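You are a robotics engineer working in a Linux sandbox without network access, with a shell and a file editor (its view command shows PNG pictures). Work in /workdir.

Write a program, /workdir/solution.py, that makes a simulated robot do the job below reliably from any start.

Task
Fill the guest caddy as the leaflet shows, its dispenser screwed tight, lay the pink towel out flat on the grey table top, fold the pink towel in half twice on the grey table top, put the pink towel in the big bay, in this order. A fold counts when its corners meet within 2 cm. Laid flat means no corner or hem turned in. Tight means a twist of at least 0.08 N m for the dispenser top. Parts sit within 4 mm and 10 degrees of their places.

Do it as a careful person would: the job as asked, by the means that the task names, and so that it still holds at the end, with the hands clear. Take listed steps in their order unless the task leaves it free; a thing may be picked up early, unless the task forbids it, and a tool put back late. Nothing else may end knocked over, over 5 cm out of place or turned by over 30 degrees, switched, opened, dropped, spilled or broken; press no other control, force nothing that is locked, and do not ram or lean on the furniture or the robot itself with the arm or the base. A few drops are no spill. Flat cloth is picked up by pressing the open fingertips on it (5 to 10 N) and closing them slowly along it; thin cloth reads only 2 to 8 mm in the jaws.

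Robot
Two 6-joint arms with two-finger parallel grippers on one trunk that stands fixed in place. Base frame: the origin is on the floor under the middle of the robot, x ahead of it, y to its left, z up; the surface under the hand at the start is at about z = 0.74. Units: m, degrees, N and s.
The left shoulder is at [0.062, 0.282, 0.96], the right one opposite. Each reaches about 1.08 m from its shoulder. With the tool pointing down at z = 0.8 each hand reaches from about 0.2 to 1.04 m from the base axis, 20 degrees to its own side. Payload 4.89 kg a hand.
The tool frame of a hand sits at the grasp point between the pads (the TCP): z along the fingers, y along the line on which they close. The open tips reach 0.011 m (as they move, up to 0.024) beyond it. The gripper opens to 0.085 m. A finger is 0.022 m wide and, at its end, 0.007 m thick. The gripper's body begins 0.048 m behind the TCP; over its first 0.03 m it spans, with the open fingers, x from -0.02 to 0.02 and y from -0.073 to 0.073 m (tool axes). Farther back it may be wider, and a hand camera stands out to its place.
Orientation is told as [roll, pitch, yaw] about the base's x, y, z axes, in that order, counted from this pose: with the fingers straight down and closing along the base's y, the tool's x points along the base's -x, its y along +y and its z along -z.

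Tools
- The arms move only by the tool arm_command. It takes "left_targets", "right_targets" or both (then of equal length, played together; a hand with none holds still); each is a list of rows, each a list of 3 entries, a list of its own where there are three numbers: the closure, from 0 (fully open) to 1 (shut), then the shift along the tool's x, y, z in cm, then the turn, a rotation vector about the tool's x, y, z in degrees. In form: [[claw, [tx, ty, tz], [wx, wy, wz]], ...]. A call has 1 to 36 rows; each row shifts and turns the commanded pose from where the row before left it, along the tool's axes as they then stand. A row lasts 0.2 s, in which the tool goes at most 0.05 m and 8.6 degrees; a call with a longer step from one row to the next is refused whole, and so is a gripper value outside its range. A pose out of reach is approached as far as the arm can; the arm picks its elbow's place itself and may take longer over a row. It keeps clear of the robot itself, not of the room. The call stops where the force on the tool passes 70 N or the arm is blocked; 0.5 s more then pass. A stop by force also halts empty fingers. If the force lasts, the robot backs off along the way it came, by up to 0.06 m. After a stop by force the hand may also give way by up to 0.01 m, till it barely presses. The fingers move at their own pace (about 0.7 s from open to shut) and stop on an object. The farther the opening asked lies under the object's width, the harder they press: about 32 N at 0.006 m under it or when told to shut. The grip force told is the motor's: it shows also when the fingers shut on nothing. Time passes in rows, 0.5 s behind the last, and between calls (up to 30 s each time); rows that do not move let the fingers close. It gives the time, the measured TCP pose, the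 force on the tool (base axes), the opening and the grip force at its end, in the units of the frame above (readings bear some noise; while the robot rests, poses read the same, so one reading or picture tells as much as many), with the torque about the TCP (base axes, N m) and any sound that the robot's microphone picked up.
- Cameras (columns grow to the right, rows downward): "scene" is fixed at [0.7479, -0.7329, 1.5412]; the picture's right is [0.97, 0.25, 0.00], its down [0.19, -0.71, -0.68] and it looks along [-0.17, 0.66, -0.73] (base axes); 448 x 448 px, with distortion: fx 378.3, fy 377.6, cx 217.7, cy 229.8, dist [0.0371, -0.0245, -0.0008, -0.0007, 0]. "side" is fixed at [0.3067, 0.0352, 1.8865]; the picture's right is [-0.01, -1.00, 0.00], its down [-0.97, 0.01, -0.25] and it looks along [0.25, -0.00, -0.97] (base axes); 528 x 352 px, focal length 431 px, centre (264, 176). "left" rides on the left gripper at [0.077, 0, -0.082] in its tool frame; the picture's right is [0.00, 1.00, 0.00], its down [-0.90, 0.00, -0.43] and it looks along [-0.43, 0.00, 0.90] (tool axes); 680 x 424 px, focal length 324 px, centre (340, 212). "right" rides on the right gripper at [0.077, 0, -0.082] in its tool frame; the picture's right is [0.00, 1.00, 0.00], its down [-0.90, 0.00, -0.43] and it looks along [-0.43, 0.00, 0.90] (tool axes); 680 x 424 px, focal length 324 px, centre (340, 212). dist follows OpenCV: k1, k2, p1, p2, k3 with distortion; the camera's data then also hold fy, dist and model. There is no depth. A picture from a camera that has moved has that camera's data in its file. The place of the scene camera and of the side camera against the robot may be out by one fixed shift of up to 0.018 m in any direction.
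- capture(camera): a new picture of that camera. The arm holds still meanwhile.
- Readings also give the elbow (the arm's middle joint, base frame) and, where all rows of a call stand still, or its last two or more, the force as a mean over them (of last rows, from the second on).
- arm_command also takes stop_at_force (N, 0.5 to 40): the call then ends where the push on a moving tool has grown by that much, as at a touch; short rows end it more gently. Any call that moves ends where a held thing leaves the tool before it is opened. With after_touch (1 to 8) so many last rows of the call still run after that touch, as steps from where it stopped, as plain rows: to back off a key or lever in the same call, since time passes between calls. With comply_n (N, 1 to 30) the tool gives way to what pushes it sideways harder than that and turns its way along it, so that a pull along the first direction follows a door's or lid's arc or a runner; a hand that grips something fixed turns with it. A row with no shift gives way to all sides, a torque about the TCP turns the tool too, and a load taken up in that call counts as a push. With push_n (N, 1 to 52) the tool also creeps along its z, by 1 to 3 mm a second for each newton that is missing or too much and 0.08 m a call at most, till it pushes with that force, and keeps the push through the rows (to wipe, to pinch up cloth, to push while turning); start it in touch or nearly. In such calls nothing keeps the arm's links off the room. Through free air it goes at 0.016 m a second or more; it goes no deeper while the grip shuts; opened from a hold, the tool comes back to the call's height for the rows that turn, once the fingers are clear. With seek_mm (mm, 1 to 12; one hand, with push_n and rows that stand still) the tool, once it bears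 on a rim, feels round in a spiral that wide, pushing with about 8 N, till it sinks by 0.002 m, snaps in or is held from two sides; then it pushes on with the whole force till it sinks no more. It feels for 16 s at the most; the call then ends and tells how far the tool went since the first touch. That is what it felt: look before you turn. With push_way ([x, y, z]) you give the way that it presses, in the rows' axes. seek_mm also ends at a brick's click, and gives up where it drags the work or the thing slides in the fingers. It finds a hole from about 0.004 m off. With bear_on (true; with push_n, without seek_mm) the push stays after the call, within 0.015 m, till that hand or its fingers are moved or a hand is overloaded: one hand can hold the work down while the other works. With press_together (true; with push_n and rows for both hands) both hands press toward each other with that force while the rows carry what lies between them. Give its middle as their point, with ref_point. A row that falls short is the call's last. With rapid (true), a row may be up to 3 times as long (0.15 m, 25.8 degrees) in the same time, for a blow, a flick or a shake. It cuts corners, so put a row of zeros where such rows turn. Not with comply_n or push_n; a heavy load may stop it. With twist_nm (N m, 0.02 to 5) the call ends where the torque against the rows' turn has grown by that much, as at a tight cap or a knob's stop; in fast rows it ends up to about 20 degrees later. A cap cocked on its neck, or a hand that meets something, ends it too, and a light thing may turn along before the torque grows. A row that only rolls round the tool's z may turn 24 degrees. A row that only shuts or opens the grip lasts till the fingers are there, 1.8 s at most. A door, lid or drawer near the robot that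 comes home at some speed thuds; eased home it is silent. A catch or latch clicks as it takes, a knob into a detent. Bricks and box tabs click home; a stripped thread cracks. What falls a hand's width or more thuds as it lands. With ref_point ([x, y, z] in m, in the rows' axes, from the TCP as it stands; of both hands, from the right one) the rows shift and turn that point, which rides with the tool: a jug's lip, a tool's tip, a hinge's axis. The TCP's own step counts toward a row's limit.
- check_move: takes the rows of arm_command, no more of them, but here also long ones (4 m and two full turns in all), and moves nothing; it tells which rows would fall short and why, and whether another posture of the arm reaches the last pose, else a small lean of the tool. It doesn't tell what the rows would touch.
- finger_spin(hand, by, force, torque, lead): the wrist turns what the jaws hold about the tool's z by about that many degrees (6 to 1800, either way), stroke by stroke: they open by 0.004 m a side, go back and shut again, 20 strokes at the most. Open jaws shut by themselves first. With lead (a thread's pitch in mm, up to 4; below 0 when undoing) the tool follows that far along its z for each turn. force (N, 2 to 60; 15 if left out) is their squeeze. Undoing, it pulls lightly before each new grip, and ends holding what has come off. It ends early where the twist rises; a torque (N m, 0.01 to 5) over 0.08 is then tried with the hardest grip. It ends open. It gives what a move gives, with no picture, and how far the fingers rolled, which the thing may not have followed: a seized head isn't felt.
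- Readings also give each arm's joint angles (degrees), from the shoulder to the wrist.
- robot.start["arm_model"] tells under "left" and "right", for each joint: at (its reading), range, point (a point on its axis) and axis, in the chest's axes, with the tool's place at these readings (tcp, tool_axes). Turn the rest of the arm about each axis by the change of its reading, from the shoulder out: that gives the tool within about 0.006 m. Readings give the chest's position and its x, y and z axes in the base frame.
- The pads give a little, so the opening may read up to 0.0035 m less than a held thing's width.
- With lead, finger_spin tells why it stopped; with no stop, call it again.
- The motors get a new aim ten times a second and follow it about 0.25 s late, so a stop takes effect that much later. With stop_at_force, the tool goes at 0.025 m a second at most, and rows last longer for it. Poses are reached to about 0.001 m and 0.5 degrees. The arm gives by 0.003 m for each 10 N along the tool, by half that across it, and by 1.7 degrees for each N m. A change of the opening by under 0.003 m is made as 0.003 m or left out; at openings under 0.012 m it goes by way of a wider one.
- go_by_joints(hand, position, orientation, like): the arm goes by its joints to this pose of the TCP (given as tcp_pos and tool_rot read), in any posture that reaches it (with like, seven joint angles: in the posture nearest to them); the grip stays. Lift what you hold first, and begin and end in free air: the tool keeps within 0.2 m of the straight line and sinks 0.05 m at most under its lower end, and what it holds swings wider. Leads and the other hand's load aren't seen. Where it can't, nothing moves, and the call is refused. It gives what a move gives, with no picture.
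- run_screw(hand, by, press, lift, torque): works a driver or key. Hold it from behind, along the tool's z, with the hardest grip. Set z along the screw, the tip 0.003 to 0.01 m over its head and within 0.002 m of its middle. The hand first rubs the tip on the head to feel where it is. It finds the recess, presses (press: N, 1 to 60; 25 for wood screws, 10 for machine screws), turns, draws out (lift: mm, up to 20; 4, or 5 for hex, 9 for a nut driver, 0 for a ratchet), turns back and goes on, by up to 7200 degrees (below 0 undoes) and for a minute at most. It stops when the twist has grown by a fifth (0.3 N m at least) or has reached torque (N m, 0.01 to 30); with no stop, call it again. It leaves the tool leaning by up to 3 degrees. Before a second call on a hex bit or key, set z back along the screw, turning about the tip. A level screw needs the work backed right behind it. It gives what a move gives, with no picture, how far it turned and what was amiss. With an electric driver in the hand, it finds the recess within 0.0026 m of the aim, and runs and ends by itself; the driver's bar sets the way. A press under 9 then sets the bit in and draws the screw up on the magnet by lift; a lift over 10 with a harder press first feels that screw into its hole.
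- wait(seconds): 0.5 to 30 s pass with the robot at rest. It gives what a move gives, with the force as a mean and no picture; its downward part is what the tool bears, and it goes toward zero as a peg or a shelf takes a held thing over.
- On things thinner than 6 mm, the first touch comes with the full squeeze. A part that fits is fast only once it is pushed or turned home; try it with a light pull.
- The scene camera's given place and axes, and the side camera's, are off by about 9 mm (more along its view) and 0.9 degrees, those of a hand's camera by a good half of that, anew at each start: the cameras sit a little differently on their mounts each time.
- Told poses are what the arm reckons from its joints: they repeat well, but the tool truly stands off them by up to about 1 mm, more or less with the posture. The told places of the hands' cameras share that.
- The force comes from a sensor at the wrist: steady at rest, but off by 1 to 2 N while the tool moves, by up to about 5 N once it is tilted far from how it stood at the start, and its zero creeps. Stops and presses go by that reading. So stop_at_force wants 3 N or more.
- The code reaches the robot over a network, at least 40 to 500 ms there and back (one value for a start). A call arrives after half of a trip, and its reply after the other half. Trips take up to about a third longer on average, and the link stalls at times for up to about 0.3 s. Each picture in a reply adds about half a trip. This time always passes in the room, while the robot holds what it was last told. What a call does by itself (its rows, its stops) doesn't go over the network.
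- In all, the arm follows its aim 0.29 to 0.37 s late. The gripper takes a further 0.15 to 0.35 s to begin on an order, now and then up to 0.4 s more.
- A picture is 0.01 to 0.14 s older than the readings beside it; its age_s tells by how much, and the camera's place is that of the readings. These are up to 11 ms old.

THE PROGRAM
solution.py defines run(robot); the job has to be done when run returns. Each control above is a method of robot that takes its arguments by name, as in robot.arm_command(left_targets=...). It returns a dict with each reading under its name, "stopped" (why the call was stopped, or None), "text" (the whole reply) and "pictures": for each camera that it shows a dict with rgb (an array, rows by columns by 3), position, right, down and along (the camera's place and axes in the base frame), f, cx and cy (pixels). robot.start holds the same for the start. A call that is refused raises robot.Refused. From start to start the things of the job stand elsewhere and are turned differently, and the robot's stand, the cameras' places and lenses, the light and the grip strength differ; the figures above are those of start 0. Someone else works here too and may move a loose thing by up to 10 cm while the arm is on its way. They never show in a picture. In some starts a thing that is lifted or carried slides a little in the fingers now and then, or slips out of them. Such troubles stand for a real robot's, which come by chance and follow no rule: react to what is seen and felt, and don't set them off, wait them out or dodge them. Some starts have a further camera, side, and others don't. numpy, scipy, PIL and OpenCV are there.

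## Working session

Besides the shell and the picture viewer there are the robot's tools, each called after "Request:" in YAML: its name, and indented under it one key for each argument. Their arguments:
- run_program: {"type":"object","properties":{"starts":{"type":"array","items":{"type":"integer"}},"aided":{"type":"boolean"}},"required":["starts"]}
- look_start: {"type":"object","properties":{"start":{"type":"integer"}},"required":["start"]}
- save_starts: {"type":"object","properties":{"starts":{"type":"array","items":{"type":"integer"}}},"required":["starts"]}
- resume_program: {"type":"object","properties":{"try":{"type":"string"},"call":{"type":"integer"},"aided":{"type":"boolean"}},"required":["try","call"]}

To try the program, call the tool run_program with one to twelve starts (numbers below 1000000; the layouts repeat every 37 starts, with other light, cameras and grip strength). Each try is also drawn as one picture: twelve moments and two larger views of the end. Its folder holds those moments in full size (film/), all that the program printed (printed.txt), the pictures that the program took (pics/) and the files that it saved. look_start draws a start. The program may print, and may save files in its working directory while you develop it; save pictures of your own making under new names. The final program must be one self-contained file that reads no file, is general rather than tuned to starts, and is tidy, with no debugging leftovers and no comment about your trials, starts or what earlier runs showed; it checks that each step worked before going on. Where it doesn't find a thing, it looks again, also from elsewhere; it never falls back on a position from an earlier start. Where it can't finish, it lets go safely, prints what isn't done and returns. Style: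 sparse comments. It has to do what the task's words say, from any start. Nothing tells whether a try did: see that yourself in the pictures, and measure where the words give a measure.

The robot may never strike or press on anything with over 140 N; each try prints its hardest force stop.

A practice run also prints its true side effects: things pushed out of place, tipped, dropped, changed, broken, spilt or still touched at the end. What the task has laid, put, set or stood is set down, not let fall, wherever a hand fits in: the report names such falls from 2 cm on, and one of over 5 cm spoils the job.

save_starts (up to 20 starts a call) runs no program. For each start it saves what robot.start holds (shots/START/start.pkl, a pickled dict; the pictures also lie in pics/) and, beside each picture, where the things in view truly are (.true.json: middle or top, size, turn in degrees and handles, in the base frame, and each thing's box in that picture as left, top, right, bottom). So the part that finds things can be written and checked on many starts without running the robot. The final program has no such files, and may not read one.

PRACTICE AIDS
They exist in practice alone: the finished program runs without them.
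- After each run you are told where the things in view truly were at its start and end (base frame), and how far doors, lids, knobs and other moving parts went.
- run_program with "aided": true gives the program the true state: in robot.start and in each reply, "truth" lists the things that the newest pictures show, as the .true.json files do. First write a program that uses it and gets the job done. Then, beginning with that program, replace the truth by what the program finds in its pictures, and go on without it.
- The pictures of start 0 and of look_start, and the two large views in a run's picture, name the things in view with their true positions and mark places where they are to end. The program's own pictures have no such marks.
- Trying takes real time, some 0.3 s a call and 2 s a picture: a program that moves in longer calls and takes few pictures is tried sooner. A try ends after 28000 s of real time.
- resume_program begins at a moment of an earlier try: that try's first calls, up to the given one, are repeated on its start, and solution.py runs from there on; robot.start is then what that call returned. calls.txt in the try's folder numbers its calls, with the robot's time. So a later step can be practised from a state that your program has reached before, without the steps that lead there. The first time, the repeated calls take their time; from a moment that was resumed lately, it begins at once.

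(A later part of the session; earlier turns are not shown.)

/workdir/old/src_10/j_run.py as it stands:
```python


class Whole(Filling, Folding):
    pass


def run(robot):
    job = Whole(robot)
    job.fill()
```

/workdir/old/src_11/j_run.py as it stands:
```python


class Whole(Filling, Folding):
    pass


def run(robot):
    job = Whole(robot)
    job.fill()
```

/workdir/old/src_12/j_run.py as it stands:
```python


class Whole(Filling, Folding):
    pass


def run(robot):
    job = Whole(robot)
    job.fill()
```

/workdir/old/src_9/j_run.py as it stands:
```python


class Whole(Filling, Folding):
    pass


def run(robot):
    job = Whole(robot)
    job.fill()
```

```bash
cd /workdir; for r in 023 024 025 026; do echo "=== $r"; sed -n '/^def variant/,$p' runs/${r}_start17/solution.py | cut -c1-260; done; sed -n '/^def run(robot):/,$p' runs/026_start17/solution.py | head -40 | cut -c1-200;  python tools/tq3.py 024 17 54 91 128 165 202 16 53 90 33 70 107 | grep -v f1 | cut -c1-160
```

```text
=== 023
def variant(k):
    V.update(limit=185, open=0.044, press=(0, 4)[k % 2], taut=(0.0, 0.005)[k // 6],
             f1=dict(open=(0.042, 0.05)[k // 2 % 2], bias=0.0035, drag=(0.03, 0.06)[k // 3 % 2], low=0.007),
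             f2=dict(open=(0.05, 0.06)[k // 2 % 2], bias=0.005, drag=(0.025, 0.05)[k // 3 % 2], low=(0.01, 0.014)[k % 2]),
             f3={'open': (0.05, 0.06)[k // 2 % 2], 'edge': 0.004, 'in': (0.02, 0.03)[k % 2], 'low': 0.022})
=== 024
def variant(k):
    V.update(limit=215, open=0.044, press=(0, 4)[k % 2], taut=(0.0, -0.003)[k // 6],
             f1=dict(open=0.046, bias=0.0075, drag=0.04, low=0.007, aside=(0.018, -0.018), far=0.46),
             f2=dict(open=(0.05, 0.06)[k // 2 % 2], bias=0.008, drag=0.05, low=(0.012, 0.026)[k % 2], aside=(0.022, -0.028), far=0.36),
             f3={'open': (0.055, 0.065)[k // 3 % 2], 'edge': 0.004, 'in': 0.022, 'low': 0.026, 'tilt': (12, 22, 30)[k % 3]})
=== 025
def variant(k):
    V.update(limit=215, open=0.044, press=0, taut=-0.002, push=(10, 16)[k // 6],
             f1=dict(open=0.047, bias=0.001, drag=0.04, low=(0.004, 0.009)[k % 2], recline=(0, 40)[k % 2], aside=(0.018, -0.018), far=0.46),
             f2=dict(open=0.05, bias=0.004, drag=0.05, low=(0.012, 0.016, 0.02)[k % 3], recline=(45, 55, 45)[k % 3], aside=(0.022, -0.028), far=0.36),
             f3={'open': (0.055, 0.065)[k // 3 % 2], 'edge': 0.004, 'in': 0.022, 'low': 0.026, 'tilt': 22})
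=== 026
def variant(k):
    Q = [dict(tilt=t, open=o, edge=e, low=l, drag=0.035) for t, o, e, l in ((22, .065, .004, .02), (32, .065, .004, .02), (22, .078, .004, .02), (10, .065, .004, .02), (22, .065, .014, .02), (22, .065, .004, .01))]
    V.update(limit=190, open=0.044, press=0, taut=-0.002,
             f1=dict(open=0.047, bias=0.001, drag=0.04, low=0.004, aside=(0.018, -0.018), far=0.46, stroke=(3, 7, 0)[k % 3]),
             f2=dict(open=0.05, bias=(0.004, 0.006)[k // 6], drag=0.05, low=(0.008, 0.016)[k // 3 % 2], aside=(0.022, -0.028), far=0.36),
             sq=[Q[k % 6], Q[(k + 1 + k // 6) % 6]],
             f3={'open': (0.05, 0.065)[k // 3 % 2], 'edge': 0.004, 'in': 0.022, 'low': 0.026, 'tilt': 22})
def run(robot):
    job = Whole(robot)
    job.fill()

STARTS = {0.4156: 17, 0.6687: 54, 0.6346: 91, 0.6242: 128, 0.6366: 165, 0.6336: 202, 0.6166: 16, 0.6458: 53, 0.4121: 90, 0.5361: 33, 0.5704: 70, 0.543: 107}
def run(robot):
    job = Whole(robot)
    s = STARTS.get(round(robot.start['right_tcp_pos'][0], 4), 16); k = list(STARTS.values()).index(s)
    variant(k)
    log(s, V)
    job.survey()
    job.room.cloth[:] = 0
    try:
        job.ease_caddy()
        job.make_room()
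        job.finish()
    except Failed as e:
        log('END', e)
def variant(k):
    Q = [dict(tilt=t, open=o, edge=e, low=l, drag=0.035) for t, o, e, l in ((22, .065, .004, .02), (32, .065, .004, .02), (22, .078, .004, .02), (10, .065, .004, .02), (22, .065, .014, .02), (22, .065
    V.update(limit=190, open=0.044, press=0, taut=-0.002,
             f1=dict(open=0.047, bias=0.001, drag=0.04, low=0.004, aside=(0.018, -0.018), far=0.46, stroke=(3, 7, 0)[k % 3]),
             f2=dict(open=0.05, bias=(0.004, 0.006)[k // 6], drag=0.05, low=(0.008, 0.016)[k // 3 % 2], aside=(0.022, -0.028), far=0.36),
             sq=[Q[k % 6], Q[(k + 1 + k // 6) % 6]],
             f3={'open': (0.05, 0.065)[k // 3 % 2], 'edge': 0.004, 'in': 0.022, 'low': 0.026, 'tilt': 22})
17   [] recess [] thin 0
       gaps [8.4, 9.2]    hang -17 -28 -37  res (-34,  6) (-34, -4) (-34, -8) sum  34 adj 34 max 34
       gaps [9.7, 12.0]   hang  -7 -34 -47  res (-17,  5) (-28,-11) (-27,-15) sum  16 adj 30 max 30
54   [] recess [] thin 0
       gaps [8.4, 5.5]    hang  -7   6 -15  res (-19,  5) ( 12, -8) ( -1,  0) sum  32 adj 19 max 33
       gaps [9.6, 10.1]   hang -10   4 -20  res (-15,  9) (  9,-10) ( -7, -3) sum  31 adj 17 max 30
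91   [] recess [] thin 0
       gaps [8.3, 8.9]    hang  -3   2 -20  res (-15,  3) (  4, -7) (-25,  9) sum  44 adj 33 max 33
       gaps [8.3, 8.9]    hang   7   0 -40  res (  0,  3) (  7,-19) (-24, -1) sum  31 adj 35 max 35
128  [] recess [] thin 0
165  [] recess [] thin 0
       gaps [9.2, 8.1]    hang  -9  -5 -15  res (-23, 11) (  1, -2) (-13, 10) sum  37 adj 25 max 27
       gaps [9.5, 9.5]    hang  14  -7 -23  res (  4,  1) (  2,-10) ( -7, -2) sum   5 adj 12 max 12
202  [] recess [] thin 0
       gaps [7.2, 6.4]    hang   0 -39 -76  res ( -6,-12) (-33,  9) (-52, 13) sum  25 adj 52 max 53
       gaps [9.6, 10.0]   hang   7 -37 -80  res (  0,-11) (-33,  8) (-67, 13) sum  34 adj 71 max 71
16   [] recess [] thin 0
       gaps [10.3, 10.6]  hang  -7   0 -23  res (-25,  4) (  6,-12) (-21,  1) sum  52 adj 29 max 34
       gaps [8.7, 8.7]    hang  -5   3 -35  res (-10,  8) (  8,-16) (-18, -7) sum  36 adj 27 max 30
53   [] recess [] thin 0
       gaps [8.6, 10.1]   hang  12  -3 -44  res (  1,-19) (  5, -7) (-32,  2) sum  36 adj 39 max 39
       gaps [11.7, 10.1]  hang   2   3 -43  res ( -1, -9) ( 11,-12) (-19, -6) sum  31 adj 30 max 30
90   [] recess [] thin 0
       gaps [6.8, 8.8]    hang -25 -30 -43  res (-46,  5) (-31, 16) (-33, -2) sum  48 adj 46 max 46
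       gaps [9.2, 6.1]    hang  31 -47 -53  res ( 13,-27) (-39,  4) (-29, -4) sum -23 adj 47 max 60
33   [] recess [] thin 0
       gaps [4.1, 7.7]    hang -74   0  -5  res ( -7, 94) ( 44, -6) ( 85, 16) sum -34 adj 120 max 120
70   [] recess [] thin 0
       gaps [8.4, 6.0]    hang  11  65  42  res ( -9, -6) ( 81,-63) ( 51,-47) sum  39 adj 102 max 106
       gaps [6.0, 4.4]    hang  37  84  49  res ( 17,-14) ( 95,-34) ( 69,-35) sum   9 adj 100 max 100
107  [] recess [] thin 0
```

```bash
cd /workdir && ls src tools && wc -l src/*.py && cat tools/build.sh
```

```text
src:
a_base.py
a_dbg.py
b_arm.py
c_view.py
d_models.py
d_search.py
e_room.py
f_job.py
g_fill.py
g_outline.py
h_towel.py
i_fold.py
j_run.py
x_f1.py
x_fold.py
x_k.py
x_probe.py
x_state.py
x_towel.py

tools:
build.sh
data.py
dev.py
k.sh
mock.py
mont.py
pinches.py
revive.py
startsmap.py
t_caddy.py
t_corner.py
t_corner2.py
t_dims.py
t_find.py
t_miss.py
t_outline.py
t_p.py
t_parts.py
t_pk.py
t_pk2.py
t_plan.py
t_pump.py
tc.py
tf.py
tl.sh
tp.py
tq.py
tq2.py
tq3.py
tr.py
tv.py
    97 src/a_base.py
    51 src/a_dbg.py
   184 src/b_arm.py
   279 src/c_view.py
    50 src/d_models.py
   148 src/d_search.py
   150 src/e_room.py
   178 src/f_job.py
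   229 src/g_fill.py
    99 src/g_outline.py
   378 src/h_towel.py
   174 src/i_fold.py
    38 src/j_run.py
    38 src/x_f1.py
    23 src/x_fold.py
     1 src/x_k.py
    18 src/x_probe.py
    18 src/x_state.py
    20 src/x_towel.py
  2173 total
#!/bin/sh
cd /workdir
if [ "$1" = final ]; then cat src/a_base.py src/[b-w]_*.py | grep -v '  #D$' > solution.py; else cat src/[a-w]_*.py $@ > solution.py; fi
python -m pyflakes solution.py 2>/dev/null | grep -v "multiple\|imported but" | head; python -m py_compile solution.py
```

```bash
cd /workdir && cat src/g_fill.py src/j_run.py
```

```text
COLLAR, PAST_SPOUT = 0.0318, 0.076


class Filling(Job):
    """Fitting the parts. The right hand brings each one to the caddy's bay, the left one takes it on from there."""

    def find_parts(self, views):
        for name in ('lid', 'soap', 'jar', 'holder', 'bottle', 'pump'):
            self.search(name, views, self.room.board.p, 0.34)

    def install(self, name):
        self.tried, self.staged, self.turned = [], False, 0
        for _ in range(12):
            try:
                hand, views = self.sight(name)
                if not self.is_seated(name):
                    self.advance(hand, name, views)
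                elif name != 'pump' or self.screw():
                    return
            except Failed as trouble:
                print(f'{name}: {trouble}')
                log('FAILED', name, trouble)  #D
                self.back_off()
        raise Failed(f'the {name} could not be fitted')

    def is_seated(self, name):
        pose, goal, slack = self.room.parts[name], self.room.goal(name), 2 if name == 'pump' else 1
        turn = abs(wrap(pose.yaw - goal.yaw, SAME_AFTER[name])) if SAME_AFTER[name] >= 90 else 0
        if norm(pose.p - goal.p) < 0.03: log('seated?', name, (pose.p - goal.p) * 1000, pose.tilt, turn, TRUTH.get(NAMES[name]))  #D
        return norm((pose.p - goal.p)[:2]) < 0.0035 * slack and abs(pose.p[2] - goal.p[2]) < 0.0045 * slack and pose.tilt < 6 * slack and turn < 8

    def hand_for(self, name):
        return self.left if self.room.parts[name].p[1] > self.room.caddy.p[1] - 0.14 else self.right

    def sight(self, name):
        """Look at a part from close by, and farther afield if it is not there; returns the hand for it and its pictures."""
        room, staged = self.room, self.staged
        self.staged = False
        if staged and name != 'pump':
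            return self.left, []
        for k in range(3):
            if name in room.parts:
                hand, spot = self.hand_for(name), room.parts[name](0, 0, MIDDLE[name])
                views = self.views(hand, spot, 0.23, (35, -35) if name == 'pump' and hand is self.right else (0,))
                if views and hand is self.left and not self.track_caddy(hand, views[0]):
                    continue
                loose = (0.003, 0.003, 0.002, 3, 3, 6) if norm(room.parts[name].p - room.goal(name).p) < 0.012 else (0.005, 0.005, 0.003, 4, 4, 6)
                if views and self.refit(name, views, loose):
                    return hand, views
                views += self.views(hand, at(spot, TABLE), 0.38, (40, -40))
                if self.search(name, views, spot, 0.2):
                    if hand is self.hand_for(name):
                        return hand, best_views(views, room.parts[name].p, 2)
                    continue
            for hand, middle in ((self.right, room.board(0.05, 0.05, 0)), (self.left, room.caddy(0.05, -0.05, 0))):
                views = [v for yaw in (70, 0, -70) for v in self.views(hand, middle + (0.1 + 0.03 * k) * heading(yaw + 20 * k), 0.4, (yaw,))]
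                if views and self.search(name, views, middle, 0.45):
                    break
        raise Failed('it is not to be seen')

    def advance(self, hand, name, views):
        """Bring a part one carry nearer to its place."""
        room, pose = self.room, self.room.parts[name]
        stage, home = room.caddy(0, BAY_Y - 0.015, FLOOR), room.goal(name)
        turns, goals = [rz(a) for a in range(0, 360, SAME_AFTER[name])], []
        if hand is self.left and (name == 'pump' or pose.tilt < 30):
            goals += [(Pose(home.p, home.R @ R), 0) for R in turns]
        elif name != 'pump':
            goals += [(Pose(stage, room.caddy.R @ R), 0) for R in turns]
        if pose.tilt > 30 and (hand is self.right or not room.in_bay(name)):
            for spin in (12, 168) if name == 'pump' else range(0, 360, 90):
                R = room.caddy.R @ rot([-103 if name == 'pump' else -90, 0, 0]) @ rz(spin)
                p = room.caddy(-0.03, BAY_Y, FLOOR) - R[:, 2] * (0 if name == 'pump' else MIDDLE[name])
                goals.append((Pose(at(p, stage[2] - (SHAPES[name].points @ R[2]).min()), R), 3))
        grasp = self.pick(hand, name, goals, views)
        final = norm(grasp.goal.p - home.p) < 0.02
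        self.put(hand, name, grasp, final)
        self.staged = not final

    def pick(self, hand, name, goals, views):
        room, shape = self.room, SHAPES[name]
        for _ in range(3):
            grasp = plan_grasp(room, hand, self.rest(self.other(hand)).p, name, goals, self.tried)
            if not grasp:
                raise Failed('no way to take it')
            start = room.parts[name] @ grasp.hold
            log('plan', name, hand.side, grasp.cost, 'w', grasp.width, grasp.opening, 'yaw', round(yaw_of(start.R)), 'lean', round(angle(start.R[:, 2], -UP)), 'goal tilt', round(grasp.goal.tilt))  #D
            back = tip_reach(grasp.opening) - grasp.hold.inverse()(shape.points)[:, 2].min() + 0.025
            self.move(hand, start + -min(back, 0.09) * start.R[:, 2], claw_for(grasp.opening))
            views = views[-2:] + [self.look(hand)]
            if not self.refit(name, views, share=0.55 if name == 'pump' else 0.7):
                raise Failed('it is no longer there')
            if norm((room.parts[name] @ grasp.hold).p - start.p) < 0.006:
                break
        start = room.parts[name] @ grasp.hold
        z = start.R[:, 2]
        stop = self.body.go(hand, (start.p - z * ((start.p - hand.p) @ z - 0.005), start.R), (start.p,), step=0.005, stop_at_force=6)
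        show(self.body, 'down', hand, start.p)  #D
        if stop and (start.p - hand.p) @ z > 0.005:
            self.tried.append(grasp)
            raise Failed('the fingers met something on the way down')
        self.body.go(hand, (None, None, 1.0))
        show(self.body, 'shut', hand)  #D
        if abs(hand.gap - grasp.width) > 0.005:
            self.tried.append(grasp)
            self.body.go(hand, (None, None, claw_for(grasp.opening)))
            raise Failed('the grip missed')
        grip = hand.pose.inverse() @ room.parts[name]
        hand.held = (name, grip + (0, (grasp.hold.inverse().p - grip.p)[1], 0))
        self.origin, self.width = hand.pose, grasp.width
        return grasp

    def feel_grip(self, hand):
        name, grip = hand.held
        if hand.gap < min(0.004, self.width / 2):
            pose, hand.held = hand.pose @ grip, None
            self.room.parts[name] = Pose(at(pose.p, min(pose.p[2], TABLE + 0.02)), pose.R)
            raise Failed('it slipped from the fingers')
        if abs(hand.gap - self.width) > 0.007:
            raise Failed('it has shifted in the fingers')

    def bring(self, hand, pose):
        """Carry what is held to a pose, feeling whether it stays in the jaws."""
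        self.feel_grip(hand)
        try:
            self.move(hand, pose)
        except Failed:
            self.feel_grip(hand)
            self.move(hand, pose)
        self.feel_grip(hand)

    def lower(self, hand, end, first=None):
        """Go down toward a pose till what is held touches; returns how far above it the hand is then."""
        heights = np.r_[np.arange(hand.p[2] - end.p[2], 0.008, -0.0048), np.arange(0.006, -0.005, -0.002)]
        self.body.go(hand, *([(first,)] if first is not None else []), *[(end.p + h * UP, end.R) for h in heights], stop_at_force=4)
        show(self.body, 'lower', hand, end.p)  #D
        return hand.p[2] - end.p[2]

    def let_go(self, hand):
        name, grip = hand.held
        self.room.parts[name], hand.held = hand.pose @ grip, None
        self.body.go(hand, (None, None, claw_for(max(hand.gap + 0.01, 0.02))), (None,), (hand.p - 0.05 * hand.R[:, 2],), step=0.025)

    def put(self, hand, name, grasp, final):
        room = self.room
        place = (room.goal(name) if final else room.caddy).inverse() @ grasp.goal
        depth = {'pump': 0.068, 'lid': 0.008, 'soap': 0.02}.get(name, 0.01) if final else 0.003

        def end():
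            return (room.goal(name) if final else room.caddy) @ place @ hand.held[1].inverse()

        self.body.go(hand, (hand.p + 0.025 * UP,), step=0.02)
        show(self.body, 'lifted', hand)  #D
        for k in range(3):
            self.bring(hand, end() + (depth + 0.025) * UP)
            view = self.look(hand)
            room.parts[name] = fit_held(name, hand.pose @ hand.held[1], view)
            q = room.parts[name]; log('in hand', name, support(SHAPES[name], q, [view]), (hand.pose.inverse()(q(0, 0, MIDDLE[name])) - hand.held[1](0, 0, MIDDLE[name])) * 1000, rotvec(hand.R.T @ q.R @ hand.held[1].R.T).round(1), err(name, q))  #D
            hand.held = (name, hand.pose.inverse() @ room.parts[name])
            if not self.track_caddy(hand, view):
                continue
            if not final or name not in SEATS or self.refit(SEATS[name][0], [view], (0.002, 0.002, 0.0003, 0.3, 0.3, 2), 0.5) or name != 'pump' or k:
                break
            self.find_caddy(hand)
        else:
            raise Failed('the caddy does not stay in its place')
        high = self.lower(hand, end())
        if final and name == 'pump' and 0.0035 < high < 0.012 and V['collar'] == 'seek':  #D
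            self.body.go(hand, (None,), push_n=8, seek_mm=3, push_way=(hand.R.T @ -UP).tolist()); show(self.body, 'seek', hand, end().p); high = hand.p[2] - end().p[2]  #D
        for offset in np.vstack([ring(0.0012, n=5), ring(0.0024, n=7)]) if final else ():
            if name == 'pump' and V['collar'] != 'peck': break  #D
            if not 0.004 < high < depth + 0.004 or high > 0.03:
                break
            high = self.lower(hand, end() + offset, hand.p + 0.003 * UP)
        if final and high > (0.01 if name == 'pump' else 0.004):
            self.tried.append(grasp)
            raise Failed('it does not go into its place')
        self.let_go(hand)

    def back_off(self):
        """Set down what is held where it came from, and draw the hands back."""
        for hand in self.hands:
            if hand.held:
                try:
                    self.body.go(hand, (hand.p + 0.03 * UP,), step=0.02)
                    self.move(hand, self.origin + 0.04 * UP)
                    self.lower(hand, self.origin)
                except Failed:
                    self.lower(hand, Pose(at(hand.p, TABLE + 0.03), hand.R))
                self.let_go(hand)
            if hand.p[2] < 0.9:
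                self.body.go(hand, (hand.p - 0.05 * hand.R[:, 2],), (at(hand.p - 0.05 * hand.R[:, 2], 0.95),))

    def screw(self):
        """Turn the pump by its collar, half a turn at a time so that the spout stays clear; returns whether it is tight."""
        hand, room = self.left, self.room
        grip = at(room.parts['bottle'].p, TABLE + FLOOR + 0.088 + tip_reach(COLLAR))
        last = hand.swing(grip) - 160
        stroke = 140 + (room.parts['pump'].yaw - last - 140) % 180
        self.move(hand, Pose(grip + 0.05 * UP, tool(last + stroke)), claw_for(PAST_SPOUT))
        if self.body.go(hand, (grip,), step=0.005, stop_at_force=6):
            raise Failed('the fingers met something on the way down')
        tight = False
        for _ in range(9):
            self.body.go(hand, (grip,), (None, None, 1.0))
            show(self.body, 'regrip', hand, grip)  #D
            if abs(hand.gap - COLLAR) > 0.004:
                break
            before = hand.q[5]
            stop = self.body.roll(hand, stroke, 10 if self.turned + stroke < V['fast'] else max(V['slow'], stroke / 36), push_n=4, twist_nm=0.13)
            self.turned += abs(hand.q[5] - before)
            room.parts['pump'] = Pose(room.parts['pump'].p, rz(-abs(hand.q[5] - before)) @ room.parts['pump'].R)
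            show(self.body, 'twist', hand, grip); log('   ', self.turned, hand.torque, hand.q[5])  #D
            if stop: peek(self); log('   ', TRUTH.get(NAMES['pump']), TRUTH.get(NAMES['bottle']), TRUTH.get(NAMES['caddy']))  #D
            if stop and self.turned < 300:
                self.body.roll(hand, -min(90, abs(hand.q[5] - before) + 1), 10)
                self.turned += 150
            tight = bool(stop) and self.turned > 450
            if stop:
                break
            self.body.go(hand, (None, None, claw_for(PAST_SPOUT)))
            stroke = 180
            self.body.roll(hand, -stroke, 23)
        self.body.go(hand, (None, None, claw_for(0.06)), (None,), (hand.p + 0.06 * UP,), step=0.03)
        if tight:
            self.sight('pump')
        return tight and self.is_seated('pump')


class Whole(Filling, Folding):
    def prepare(self):
        self.find_parts(self.survey())
        if self.ease_caddy():
            self.find_caddy(self.left)

    def clear_table(self):
        self.room.cloth[:] = 0
        self.make_room()

    def withdraw(self):
        """Leave nothing in the hands, and the hands clear of everything."""
        if any(h.held for h in self.hands):
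            self.back_off()
        elif any(self.holds(h) for h in self.hands):
            self.drop(in_place=True)
        if self.room.caddy:
            self.hover({})


def run(robot):
    job = Whole(robot)
    steps = [('find the things', job.prepare)]
    steps += [(f'fit the {name}', functools.partial(job.install, name)) for name in ORDER]
    steps += [('make room for the towel', job.clear_table), ('lay out, fold and stow the towel', job.put_away)]
    steps = steps[:variant(robot)]  #D
    try:
        while steps:
            steps[0][1]()
            steps.pop(0)
    except Failed as trouble:
        print(f'Stopped: {trouble}. Not done: {"; ".join(what for what, _ in steps)}.')
    try:
        job.withdraw()
    except Failed as trouble:
        print(f'The hands could not be drawn back: {trouble}.')
```

```bash
cd /workdir && cat src/a_base.py src/a_dbg.py src/b_arm.py src/f_job.py
```

```text
import functools
import itertools
import math

import cv2
import numpy as np
from scipy.ndimage import gaussian_filter1d, minimum_filter1d
from scipy.spatial import ConvexHull

DOWN = np.diag([-1.0, 1.0, -1.0])
UP = np.array([0.0, 0.0, 1.0])
TABLE = 0.74


def vec(*a):
    return np.array(a, float)


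def unit(v):
    v = np.asarray(v, float)
    return v / (np.linalg.norm(v) + 1e-12)


def norm(v):
    return float(np.linalg.norm(v))


def rot(v):
    """Rotation matrix of a rotation vector in degrees."""
    return cv2.Rodrigues(np.radians(np.asarray(v, float)))[0]


def rotvec(R):
    return np.degrees(cv2.Rodrigues(R)[0].ravel())


def rz(a):
    return rot([0, 0, a])


def heading(a):
    return vec(math.cos(math.radians(a)), math.sin(math.radians(a)), 0)


def bearing(v):
    return math.degrees(math.atan2(v[1], v[0]))


def wrap(a, period=360.0):
    return (a + period / 2) % period - period / 2


def at(p, z):
    return vec(p[0], p[1], z)


def tool(yaw=0.0, pitch=0.0, roll=0.0):
    """Tool axes: fingers down, then rolled, pitched and turned about the base axes."""
    return rz(yaw) @ rot([0, pitch, 0]) @ rot([roll, 0, 0]) @ DOWN


def yaw_of(R):
    """The yaw of tool axes, whichever way they lean."""
    return math.degrees(math.atan2(-R[1, 0] - R[0, 1], R[1, 1] - R[0, 0]))


def angle(a, b):
    return math.degrees(math.acos(np.clip(unit(a) @ unit(b), -1, 1)))


class Pose:
    def __init__(self, p, R=None):
        self.p, self.R = np.array(p, float), np.eye(3) if R is None else R

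    def __call__(self, *x):
        return np.asarray(x[0] if len(x) == 1 else x, float) @ self.R.T + self.p

    def __matmul__(self, other):
        return Pose(self(other.p), self.R @ other.R)

    def __add__(self, shift):
        return Pose(self.p + shift, self.R)

    def inverse(self):
        return Pose(-self.R.T @ self.p, self.R.T)

    @property
    def yaw(self):
        return bearing(self.R[:, 0])

    @property
    def tilt(self):
        return angle(self.R[:, 2], UP)


class Failed(Exception):
    """A step did not work."""

import time, pickle
from scipy.spatial.transform import Rotation
T0 = time.time()
_LOG = open('log.txt', 'w')
TRUTH = {}
NOW = [0.0]
NAMES = {'bottle': 'square dispenser bottle', 'jar': 'round guest jar', 'lid': 'wooden jar lid', 'holder': 'oblong soap holder', 'soap': 'yellow guest soap', 'pump': 'dispenser top', 'caddy': 'guest caddy'}
def _f(x):
    if isinstance(x, np.ndarray): return str(np.round(x, 1 if np.abs(x).max() > 3 else 3).tolist()).replace(' ', '')
    return '%.3f' % x if isinstance(x, (float, np.floating)) else x
def log(*a):
    print('%4.0f' % NOW[0], *[_f(x) for x in a], file=_LOG, flush=True)
def show(B, tag, h, goal=None):
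    NOW[0] = B.reply['time_s']
    log(tag, h.side[0], h.p if goal is None else 'off ' + str(((h.p - goal) * 1000).round(1)), 'yaw %.0f' % yaw_of(h.R), 'F', h.force.round(1), 'gap %.1f' % (h.gap * 1000), (B.reply['stopped'] or '')[:160])
_N = [0]
def keep(job, hand, reply):
    NOW[0] = job.body.reply['time_s']
    t = {t['name']: t for t in reply.get('truth', [])}
    TRUTH.clear(); TRUTH.update(t)
    p = dict(reply['pictures'][hand.side]); p['png'] = cv2.imencode('.png', p.pop('rgb'))[1]
    p.update(tag=_N[0], cam=hand.side, truth=t, tool=(hand.p, hand.R, hand.gap), time=NOW[0], fix=(hand.mount['fix'].p, hand.mount['fix'].R, hand.mount.get('grey')),
             parts={n: (q.p, q.R) for n, q in list(job.room.parts.items()) + [(k, getattr(job.room, k)) for k in ('caddy', 'board', 'leaflet')] if q})
    with open('views.pkl', 'ab') as f: pickle.dump(p, f)
    log('pic', _N[0], hand.side[0]); _N[0] += 1
def err(name, pose):
    t = TRUTH.get(NAMES[name])
    if not t: return ''
    s = CADDY if name == 'caddy' else SHAPES[name]
    return 'err %s tilt %.0f/%s' % (((pose((s.low + s.high) / 2) - t['centre']) * 1000).round(1), pose.tilt, t['tilt'])
V = {}
def towel_truth(tag=''):
    t = TRUTH.get('pink towel')
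    if t:
        c = np.array(t['own_corners'])
        log('  T' + tag, c, t['lies_open'], t['top_z'], 'sides', np.array([norm(c[i] - c[(i + 1) % 4]) for i in range(4)]))
def towel_log(o):
    towel_truth()
    pose, half = o.box()
    log('  O', pose.p[:2], '%.1f' % pose.yaw, 2 * half, 'area %.3f' % o.share, 'whole' if o.whole else 'cut', 'FLAT' if o.is_flat() else '', ' '.join('%s:%.1f' % (_f(c.tip[:2]), c.fault) for c in o.corners if c.fault < 3))
def peek(job):
    r = job.robot.capture(camera='scene')
    TRUTH.clear(); TRUTH.update({t['name']: t for t in r.get('truth', [])}); towel_truth('p')
def keep_start(robot):
    pickle.dump({k: v for k, v in robot.start.items() if k not in ('pictures', 'truth', 'text')}, open('start.pkl', 'wb'))
def which(p):
    t = TRUTH.get('pink towel')
    if not t: return -2
    d = np.linalg.norm((np.array(t['own_corners']) - p)[:, :2], axis=1)
    return d.argmin() if d.min() < 0.02 else -1


FELL_SHORT = 'it fell short'


def tip_reach(gap):
    """How far the finger tips stand beyond the TCP at an opening."""
    return float(np.interp(gap, [0, 0.021, 0.0425, 0.059, 0.072, 0.0852], [0.0244, 0.0246, 0.0227, 0.0193, 0.016, 0.0114]))


def claw_for(gap):
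    return float(np.clip(1 - gap / 0.0852, 0, 1))


def distance(a, b):
    """The free distance between two sets of balls."""
    return (np.linalg.norm(a[:, None, :3] - b[:, :3], axis=2) - a[:, 3:] - b[:, 3]).min()


class Hand:
    """Latest readings and the kinematics of one arm."""

    def __init__(self, side, start):
        self.side = side
        self.sign = 1 if side == 'left' else -1
        self.claw, self.held, self.bite = 0.0, None, None
        self.mount = {'fix': Pose([0, 0, 0]), 'known': False}
        model = start['arm_model'][side]
        chest, axes = vec(*start['chest position']), np.array(start['chest axes']).T
        used = [k for k, a in enumerate(model['axis']) if norm(a) > 0.5]
        self.used = used
        self.q0 = np.array(model['at'])[used]
        self.limits = np.array(model['range'])[used]
        self.points = np.array(model['point'])[used] @ axes.T + chest
        self.axes = np.array([unit(axes @ model['axis'][k]) for k in used])
        self.read(start)
        self.p0, self.R0 = self.p, self.R

    def read(self, reply):
        s = self.side
        roll, pitch, yaw = reply[s + '_tool_rot']
        self.p, self.R = vec(*reply[s + '_tcp_pos']), tool(yaw, pitch, roll)
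        self.force = vec(*reply.get(s + '_mean force', reply[s + '_ft_force']))
        self.torque = vec(*reply[s + '_torque'])
        self.gap = reply[s + '_finger_gap']
        self.q = np.array(reply[s + '_joint angles'])[self.used]

    @property
    def pose(self):
        return Pose(self.p, self.R)

    def chain(self, q):
        R, t = np.eye(3), np.zeros(3)
        points, axes = [], []
        for a, c, dq in zip(self.axes, self.points, q - self.q0):
            points.append(R @ c + t)
            axes.append(R @ a)
            J = rot(a * dq)
            R, t = R @ J, R @ (c - J @ c) + t
        return R @ self.p0 + t, R @ self.R0, np.array(points), np.array(axes)

    def swing(self, p):
        return bearing(p - self.points[0]) - bearing(self.p0 - self.points[0])

    @functools.lru_cache(64)
    def solve(self, pose):
        """The joint angles and the joints' places for a pose, or None."""
        q = self.q0.copy()
        swing = self.swing(pose(0, 0, -0.24))
        q[0] += swing * self.axes[0, 2]
        q[5] = wrap(q[5] + (yaw_of(pose.R) - yaw_of(self.R0) - swing) * self.axes[5, 2])
        for _ in range(14):
            p, R, points, axes = self.chain(q)
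            e = np.hstack([pose.p - p, 0.3 * np.radians(rotvec(pose.R @ R.T))])
            if norm(e) < 1e-3:
                return q, points
            J = np.hstack([np.cross(axes, p - points), 0.3 * axes]).T
            dq = np.degrees(J.T @ np.linalg.solve(J @ J.T + 1e-4 * np.eye(6), e))
            q += dq * min(1, 25 / (np.abs(dq).max() + 1e-9))
        return None

    def reaches(self, pose):
        """Whether the arm takes this pose with ease, its wrist clear of the table and of the trunk."""
        solved = self.solve(pose)
        if not solved or pose.p[0] < 0.22:
            return False
        q, points = solved
        return bool((q > self.limits[:, 0] + 6).all() and (q < self.limits[:, 1] - 6).all() and q[2] > 20
                    and abs(q[4] - 90) < 68 and points[3, 2] > TABLE + 0.09 and norm((points[5] - points[0])[:2]) > 0.225)

    def balls(self, pose):
        """Balls (x, y, z, radius) that cover the hand, the wrist and the forearm at a pose."""
        balls = [(*pose(p), r) for *p, r in ((0, 0, -0.24, 0.06), (0, 0, -0.16, 0.05), (0, -0.035, -0.075, 0.04), (0, 0.035, -0.075, 0.04),
                                             (0.075, 0, -0.087, 0.035), (0, 0, -0.01, 0.035))]
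        solved = self.solve(pose)
        if solved:
            elbow, first, second = solved[1][2:5]
            balls += [(*p, 0.06) for p in (second, first, 0.75 * first + 0.25 * elbow, 0.5 * (first + elbow))]
        return np.array(balls)

    def eased(self, p, R, axis=None):
        """These tool axes, leaned as little as the arm needs to reach p."""
        if axis is None:
            axis = unit(np.cross(UP, p - self.points[0]))
        for lean in (0, 12, -12, 24, -24, 36, -36, 48, -48):
            if self.reaches(Pose(p, rot(axis * lean) @ R)):
                return rot(axis * lean) @ R
        raise Failed('a pose is out of reach')

    def sweep(self, start, goal, shares):
        """Poses between two others, turning the way round that the wrist allows."""
        yaws = [wrap(yaw_of(q.R) - self.swing(q.p)) + self.swing(q.p) for q in (start, goal)]
        ends = [rz(-y) @ q.R for y, q in zip(yaws, (start, goal))]
        spin = rotvec(ends[1] @ ends[0].T)
        return [Pose(start.p + t * (goal.p - start.p), rz(yaws[0] + t * (yaws[1] - yaws[0])) @ rot(t * spin) @ ends[0]) for t in shares]


class Body:
    """Both arms: turns lists of way points (position, axes, claw) into rows."""

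    def __init__(self, robot):
        self.robot = robot
        self.left, self.right = Hand('left', robot.start), Hand('right', robot.start)
        self.reply = robot.start

    def call(self, name, **args):
        try:
            self.reply = getattr(self.robot, name)(**args)
        except self.robot.Refused as refusal:
            raise Failed(f'the robot refused ({refusal})') from None
        self.left.read(self.reply)
        self.right.read(self.reply)
        return self.reply

    def apart(self, poses):
        """The free distance between the arms; a hand without a pose stands where it is."""
        return distance(*(h.balls(poses.get(h, h.pose)) for h in (self.left, self.right)))

    def rows(self, paths, step, turn):
        state = {h: (h.p, h.R, h.claw) for h in paths}
        rows = {h: [] for h in paths}
        for k in range(len(next(iter(paths.values())))):
            legs, n = {}, 1
            for h, path in paths.items():
                p, R, claw = state[h]
                goal = tuple(path[k]) + (None,) * (3 - len(path[k]))
                state[h] = tuple(old if new is None else new for old, new in zip(state[h], goal))
                legs[h] = (state[h][0] - p, R, rotvec(R.T @ state[h][1]))
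                n = max(n, math.ceil(norm(legs[h][0]) / step), math.ceil(norm(legs[h][2]) / turn))
            for h, (shift, R, spin) in legs.items():
                for _ in range(n):
                    rows[h].append([float(state[h][2]), (R.T @ shift * 100 / n).tolist(), (spin / n).tolist()])
                    R = R @ rot(spin / n)
        return rows

    def play(self, paths, step=0.048, turn=8.4, **options):
        """Run way points for one or both hands; returns why it stopped, or None."""
        rows = self.rows(paths, step, turn)
        poses = {h: h.pose for h in paths}
        least = min(0.015, self.apart(poses) - 0.005)
        for k, row in enumerate(zip(*rows.values())):
            poses = {h: q @ Pose(vec(*r[1]) / 100, rot(r[2])) for (h, q), r in zip(poses.items(), row)}
            if (len(rows[next(iter(rows))]) - k) % 2 and self.apart(poses) < least:
                raise Failed('the arms would meet')
        for k in range(0, len(next(iter(rows.values()))), 36):
            part = {h.side + '_targets': r[k:k + 36] for h, r in rows.items()}
            reply = self.call('arm_command', **part, **options)
            for h, r in rows.items():
                h.claw = r[k:k + 36][-1][0]
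            if reply['stopped']:
                return reply['stopped']
        if not options and any(norm(h.p - q.p) > 0.03 for h, q in poses.items()):
            log('SHORT', [(h.p - q.p).round(3) for h, q in poses.items()], reply['text'][:900])  #D
            return FELL_SHORT
        return None

    def go(self, hand, *path, **options):
        return self.play({hand: path}, **options)

    def roll(self, hand, by, rate, **options):
        """Turn the wrist clockwise, by at most this rate in a row; returns why it stopped, or None."""
        n = math.ceil(abs(by) / rate)
        rows = [[hand.claw, [0, 0, 0], [0, 0, by / n]]] * n
        return self.call('arm_command', **{hand.side + '_targets': rows}, **options)['stopped']


ORDER = ('bottle', 'pump', 'jar', 'lid', 'holder', 'soap')
SURE = {'bottle': 0.42, 'pump': 0.4, 'jar': 0.55, 'lid': 0.42, 'holder': 0.5, 'soap': 0.55}
FLAT = (1e-5, 1e-3, 1e-3)


def aimed(target, R, distance):
    """The tool pose with these axes whose camera looks at the target."""
    return Pose(target - R @ CAMERA(0, 0, distance), R)


class Job:
    """Looking and moving, for all the steps."""

    def __init__(self, robot):
        self.robot, self.body, self.room = robot, Body(robot), Room()
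        self.hands = self.left, self.right = self.body.left, self.body.right
        keep_start(robot)  #D

    def look(self, hand):
        reply = self.robot.capture(camera=hand.side)
        keep(self, hand, reply)  #D
        return View(reply['pictures'][hand.side], hand.mount, hand.pose, hand.gap)

    def other(self, hand):
        return self.left if hand is self.right else self.right

    def rest(self, hand):
        """Where a hand waits while the other one works."""
        y = self.room.caddy.p[1] + (0.22 if hand is self.left else -0.72)
        return Pose([max(self.room.caddy.p[0] - 0.03, 0.45), y, 1.02], tool())

    def route(self, hand, goal, claw=None):
        """Way points up, across and down to a pose, as low as is safe."""
        cloud, skip = gripper_cloud(max(hand.gap, 0.0852 * (1 - (hand.claw if claw is None else claw)))), None
        if hand.held:
            skip, grip = hand.held
            cloud = np.vstack([cloud, grip(SHAPES[skip].points[::2])])
        steps = hand.sweep(hand.pose, goal, np.linspace(0, 1, 13))
        far = norm((goal.p - hand.p)[:2]) > 0.12
        for level in np.arange(min(hand.p[2], goal.p[2]), 1.2, 0.015):
            way = [Pose(at(q.p, max(q.p[2], level)), q.R) for q in steps]
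            if all(self.room.clearance(q(cloud), skip) > 0.014 and (not far or q(cloud)[:, 2].min() > TABLE + 0.07) for q in way[1:-1]):
                break
        return [(q.p, q.R, claw) for q in (way[0], way[4], way[8], way[12], goal)]

    def move(self, hand, goal, claw=None):
        """Take a hand to a pose while the other one makes way, or after it has."""
        other = self.other(hand)
        goals = {other: (self.rest(other), 0.0)} if norm(other.p - self.rest(other).p) > 0.02 else {}
        goals[hand] = (goal, claw)
        try:
            stop = self.body.play({h: self.route(h, *g) for h, g in goals.items()})
        except Failed:
            stop = FELL_SHORT
        if stop == FELL_SHORT:
            stop = [self.body.play({h: self.route(h, *g)}) for h, g in goals.items()][-1]
        if stop:
            raise Failed(f'the arm stopped on its way ({stop})')

    def views(self, hand, target, distance=0.24, yaws=(0,)):
        """Pictures of a place, from those of these sides that the hand can reach."""
        views = []
        for yaw in yaws:
            for pitch, more in ((10, 0), (22, 0), (-8, 0), (25, 0.08), (38, 0.08), (-22, 0.05)):
                pose = aimed(target, tool(yaw, pitch), distance + more)
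                if hand.reaches(pose) and self.room.clearance(pose(gripper_cloud(0.085))) > 0.02:
                    self.move(hand, pose, None if hand.held else 0.0)
                    views.append(self.look(hand))
                    break
        return views

    def survey(self):
        """Find the caddy, the board and the leaflet, and fit each camera's mount on the first two."""
        room, hands = self.room, (self.left, self.right)
        views = {h: [] for h in hands}
        for x in (0.5, 0.62, 0.42):
            self.body.play({h: [(at(h.p, 1.1),), (vec(x, y, 1.14), tool(0, 18), 0.0)] for h, y in zip(hands, (0.25, -0.35))})
            for h in hands:
                views[h].append(self.look(h))
            room.caddy = find_slab(views[self.left], CADDY, (0.15, -0.1), (0.9, 0.6))
            room.board = find_slab(views[self.right], BOARD, (0.15, -0.8), (0.9, -0.05))
            if room.caddy and room.board:
                break
        else:
            raise Failed('the caddy or the board is not to be seen')
        for yaw, ahead in ((65, 0.03), (0, 0.12), (-65, 0.03)):
            R = tool(yaw, 14)
            self.body.play({h: [(q.p, q.R)] for h, q in ((self.left, aimed(room.caddy(ahead, 0, 0) + heading(yaw) * 0.02, R, 0.42)),
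                                                         (self.right, aimed(room.board(ahead, 0, 0), R, 0.42)))})
            for h in hands:
                views[h].append(self.look(h))
        room.caddy, room.board = (fit(shape, pose, views[h], (20, 12, 6, 4, 3, 2, 2), (0.01, 0.01) + FLAT + (3,), mount=h.mount)
                                  for h, shape, pose in zip(hands, (CADDY, BOARD), (room.caddy, room.board)))
        for h in hands:
            h.mount['known'] = True
            for v in views[h]:
                v.update()
        middle = (room.caddy.p + room.board.p)[:2] / 2
        room.leaflet = find_leaflet([views[h][k] for h in hands for k in (0, -2)], middle + (0.15, -0.1), middle + (0.35, 0.17))
        room.map_cloth(views[self.right] + views[self.left][:1])
        log('survey', room.caddy.p, room.caddy.yaw, support(CADDY, room.caddy, views[self.left]), room.board.p, support(BOARD, room.board, views[self.right]), room.leaflet and room.leaflet.p, [(h.mount['fix'].p * 1000).round(1).tolist() for h in hands])  #D
        return views[self.right]

    def search(self, name, views, around, radius):
        """Find a part anywhere within the radius; returns whether it was found."""
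        room, shape = self.room, SHAPES[name]
        cells = lattice(around[:2] - radius, around[:2] + radius, 0.004)
        heat = cv2.GaussianBlur(colour_map(views, shape.colour, cells, TABLE + (0.05 if name == 'jar' else 0.025)), (0, 0), 2.5 if name == 'pump' else 4)
        places = np.dstack([cells, np.zeros_like(heat)])
        heat[places[..., 0] < min(room.caddy.p[0], room.board.p[0]) - 0.21] = 0
        if room.leaflet:
            behind = room.leaflet.inverse()(places)
            heat[(behind[..., 0] > -0.01) & (np.abs(behind[..., 1]) < 0.22)] = 0
        taken = [p(0, 0, MIDDLE[n]) for n, p in room.parts.items() if n != name and SEATS.get(name, [''])[0] != n]
        for p in taken:
            heat[np.linalg.norm(cells - p[:2], axis=2) < 0.028] = 0
        spots = []
        if name in ('lid', 'pump') and norm((around - room.caddy.p)[:2]) < 0.25:
            heat[(np.abs(room.caddy.inverse()(places)[..., :2]) < 0.16).all(axis=2)] = 0
            spots = [room.caddy(x, y, 0)[:2] for x in np.linspace(-0.096, 0.096, 5) for y in np.linspace(-0.106, 0.102, 5)]
        found = []
        for spot in spots + peaks(heat, cells, 0.045, 0.08, 4 if name == 'soap' else 7):
            near = best_views(views, at(spot, TABLE + 0.02), 3)
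            found += [(score, pose, near) for score, pose in guesses(name, spot, near)]
        best = (SURE[name], None)
        for _, pose, near in sorted(found, key=lambda f: -f[0])[:5]:
            pose = fit(shape, pose, near, (7, 5, 3, 2), (0.01, 0.01, 0.005, 8, 8, 10))
            score = support(shape, pose, near)
            if score > best[0] and all(norm((pose(0, 0, MIDDLE[name]) - p)[:2]) > 0.025 for p in taken):
                best = (score, pose)
        if best[1]:
            room.parts[name] = best[1]
        log('search', name, best[0], best[1] and err(name, best[1]))  #D
        return best[1] is not None

    def refit(self, name, views, loose=(0.005, 0.005, 0.003, 4, 4, 6), share=0.7):
        """Check a part's known pose against new pictures; returns whether the last one bears it out."""
        room, shape, old = self.room, SHAPES[name], self.room.parts[name]
        others = room.near(name, old(0, 0, MIDDLE[name]))
        pose = fit_leaning(old, views, others) if name == 'pump' and old.tilt > 60 else fit(shape, old, views, (8, 5, 3, 2), loose, others)
        if room.in_bay(name):
            resting = fit_resting(name, pose, views, TABLE + FLOOR, others)
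            pose = resting if support(shape, resting, views, others) + 0.08 > support(shape, pose, views, others) else pose
        score = support(shape, pose, views[-1:], others)
        log('refit', name, len(views), score, err(name, pose))  #D
        if score < share * SURE[name]:
            return False
        room.parts[name] = pose
        return True

    def find_caddy(self, hand):
        """Look for the caddy anew; what is in it has gone along with it."""
        room, old = self.room, self.room.caddy
        views = self.views(hand, old(0, -0.05 * (hand is self.right), 0), 0.42, (0, 50))
        rough = find_slab(views, CADDY, old.p[:2] - 0.36, old.p[:2] + 0.36) if views else None
        if not rough:
            raise Failed('the caddy is not to be seen')
        room.caddy = fit(CADDY, rough, views, (20, 12, 6, 4, 3, 2), (0.01, 0.01) + FLAT + (3,))
        log('find caddy', (room.caddy.p - old.p) * 1000, room.caddy.yaw, support(CADDY, room.caddy, views), err('caddy', room.caddy))  #D
        for name, pose in room.parts.items():
            if (np.abs(old.inverse()(pose.p)[:2]) < 0.14).all() and not (hand.held and hand.held[0] == name):
                room.parts[name] = room.caddy @ old.inverse() @ pose

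    def track_caddy(self, hand, view):
        """Follow small shifts of the caddy; returns False if it had to be looked for."""
        room = self.room
        others = [(SHAPES[n], p) for n, p in room.parts.items() if norm(p.p - room.caddy.p) < 0.25]
        pose = fit(CADDY, room.caddy, [view], (6, 4, 2), (0.003, 0.003) + FLAT + (1,), others)
        edges, score = match_edges(CADDY, pose, view, 2, others), support(CADDY, pose, [view], others)
        log('caddy', (pose.p - room.caddy.p)[:2] * 1000, pose.yaw, score, edges and len(edges[0]), err('caddy', pose))  #D
        if edges and len(edges[0]) > 30 and score < 0.3:
            self.find_caddy(hand)
            return False
        if hand is self.left and score > 0.3:
            room.caddy = pose
        return True
```

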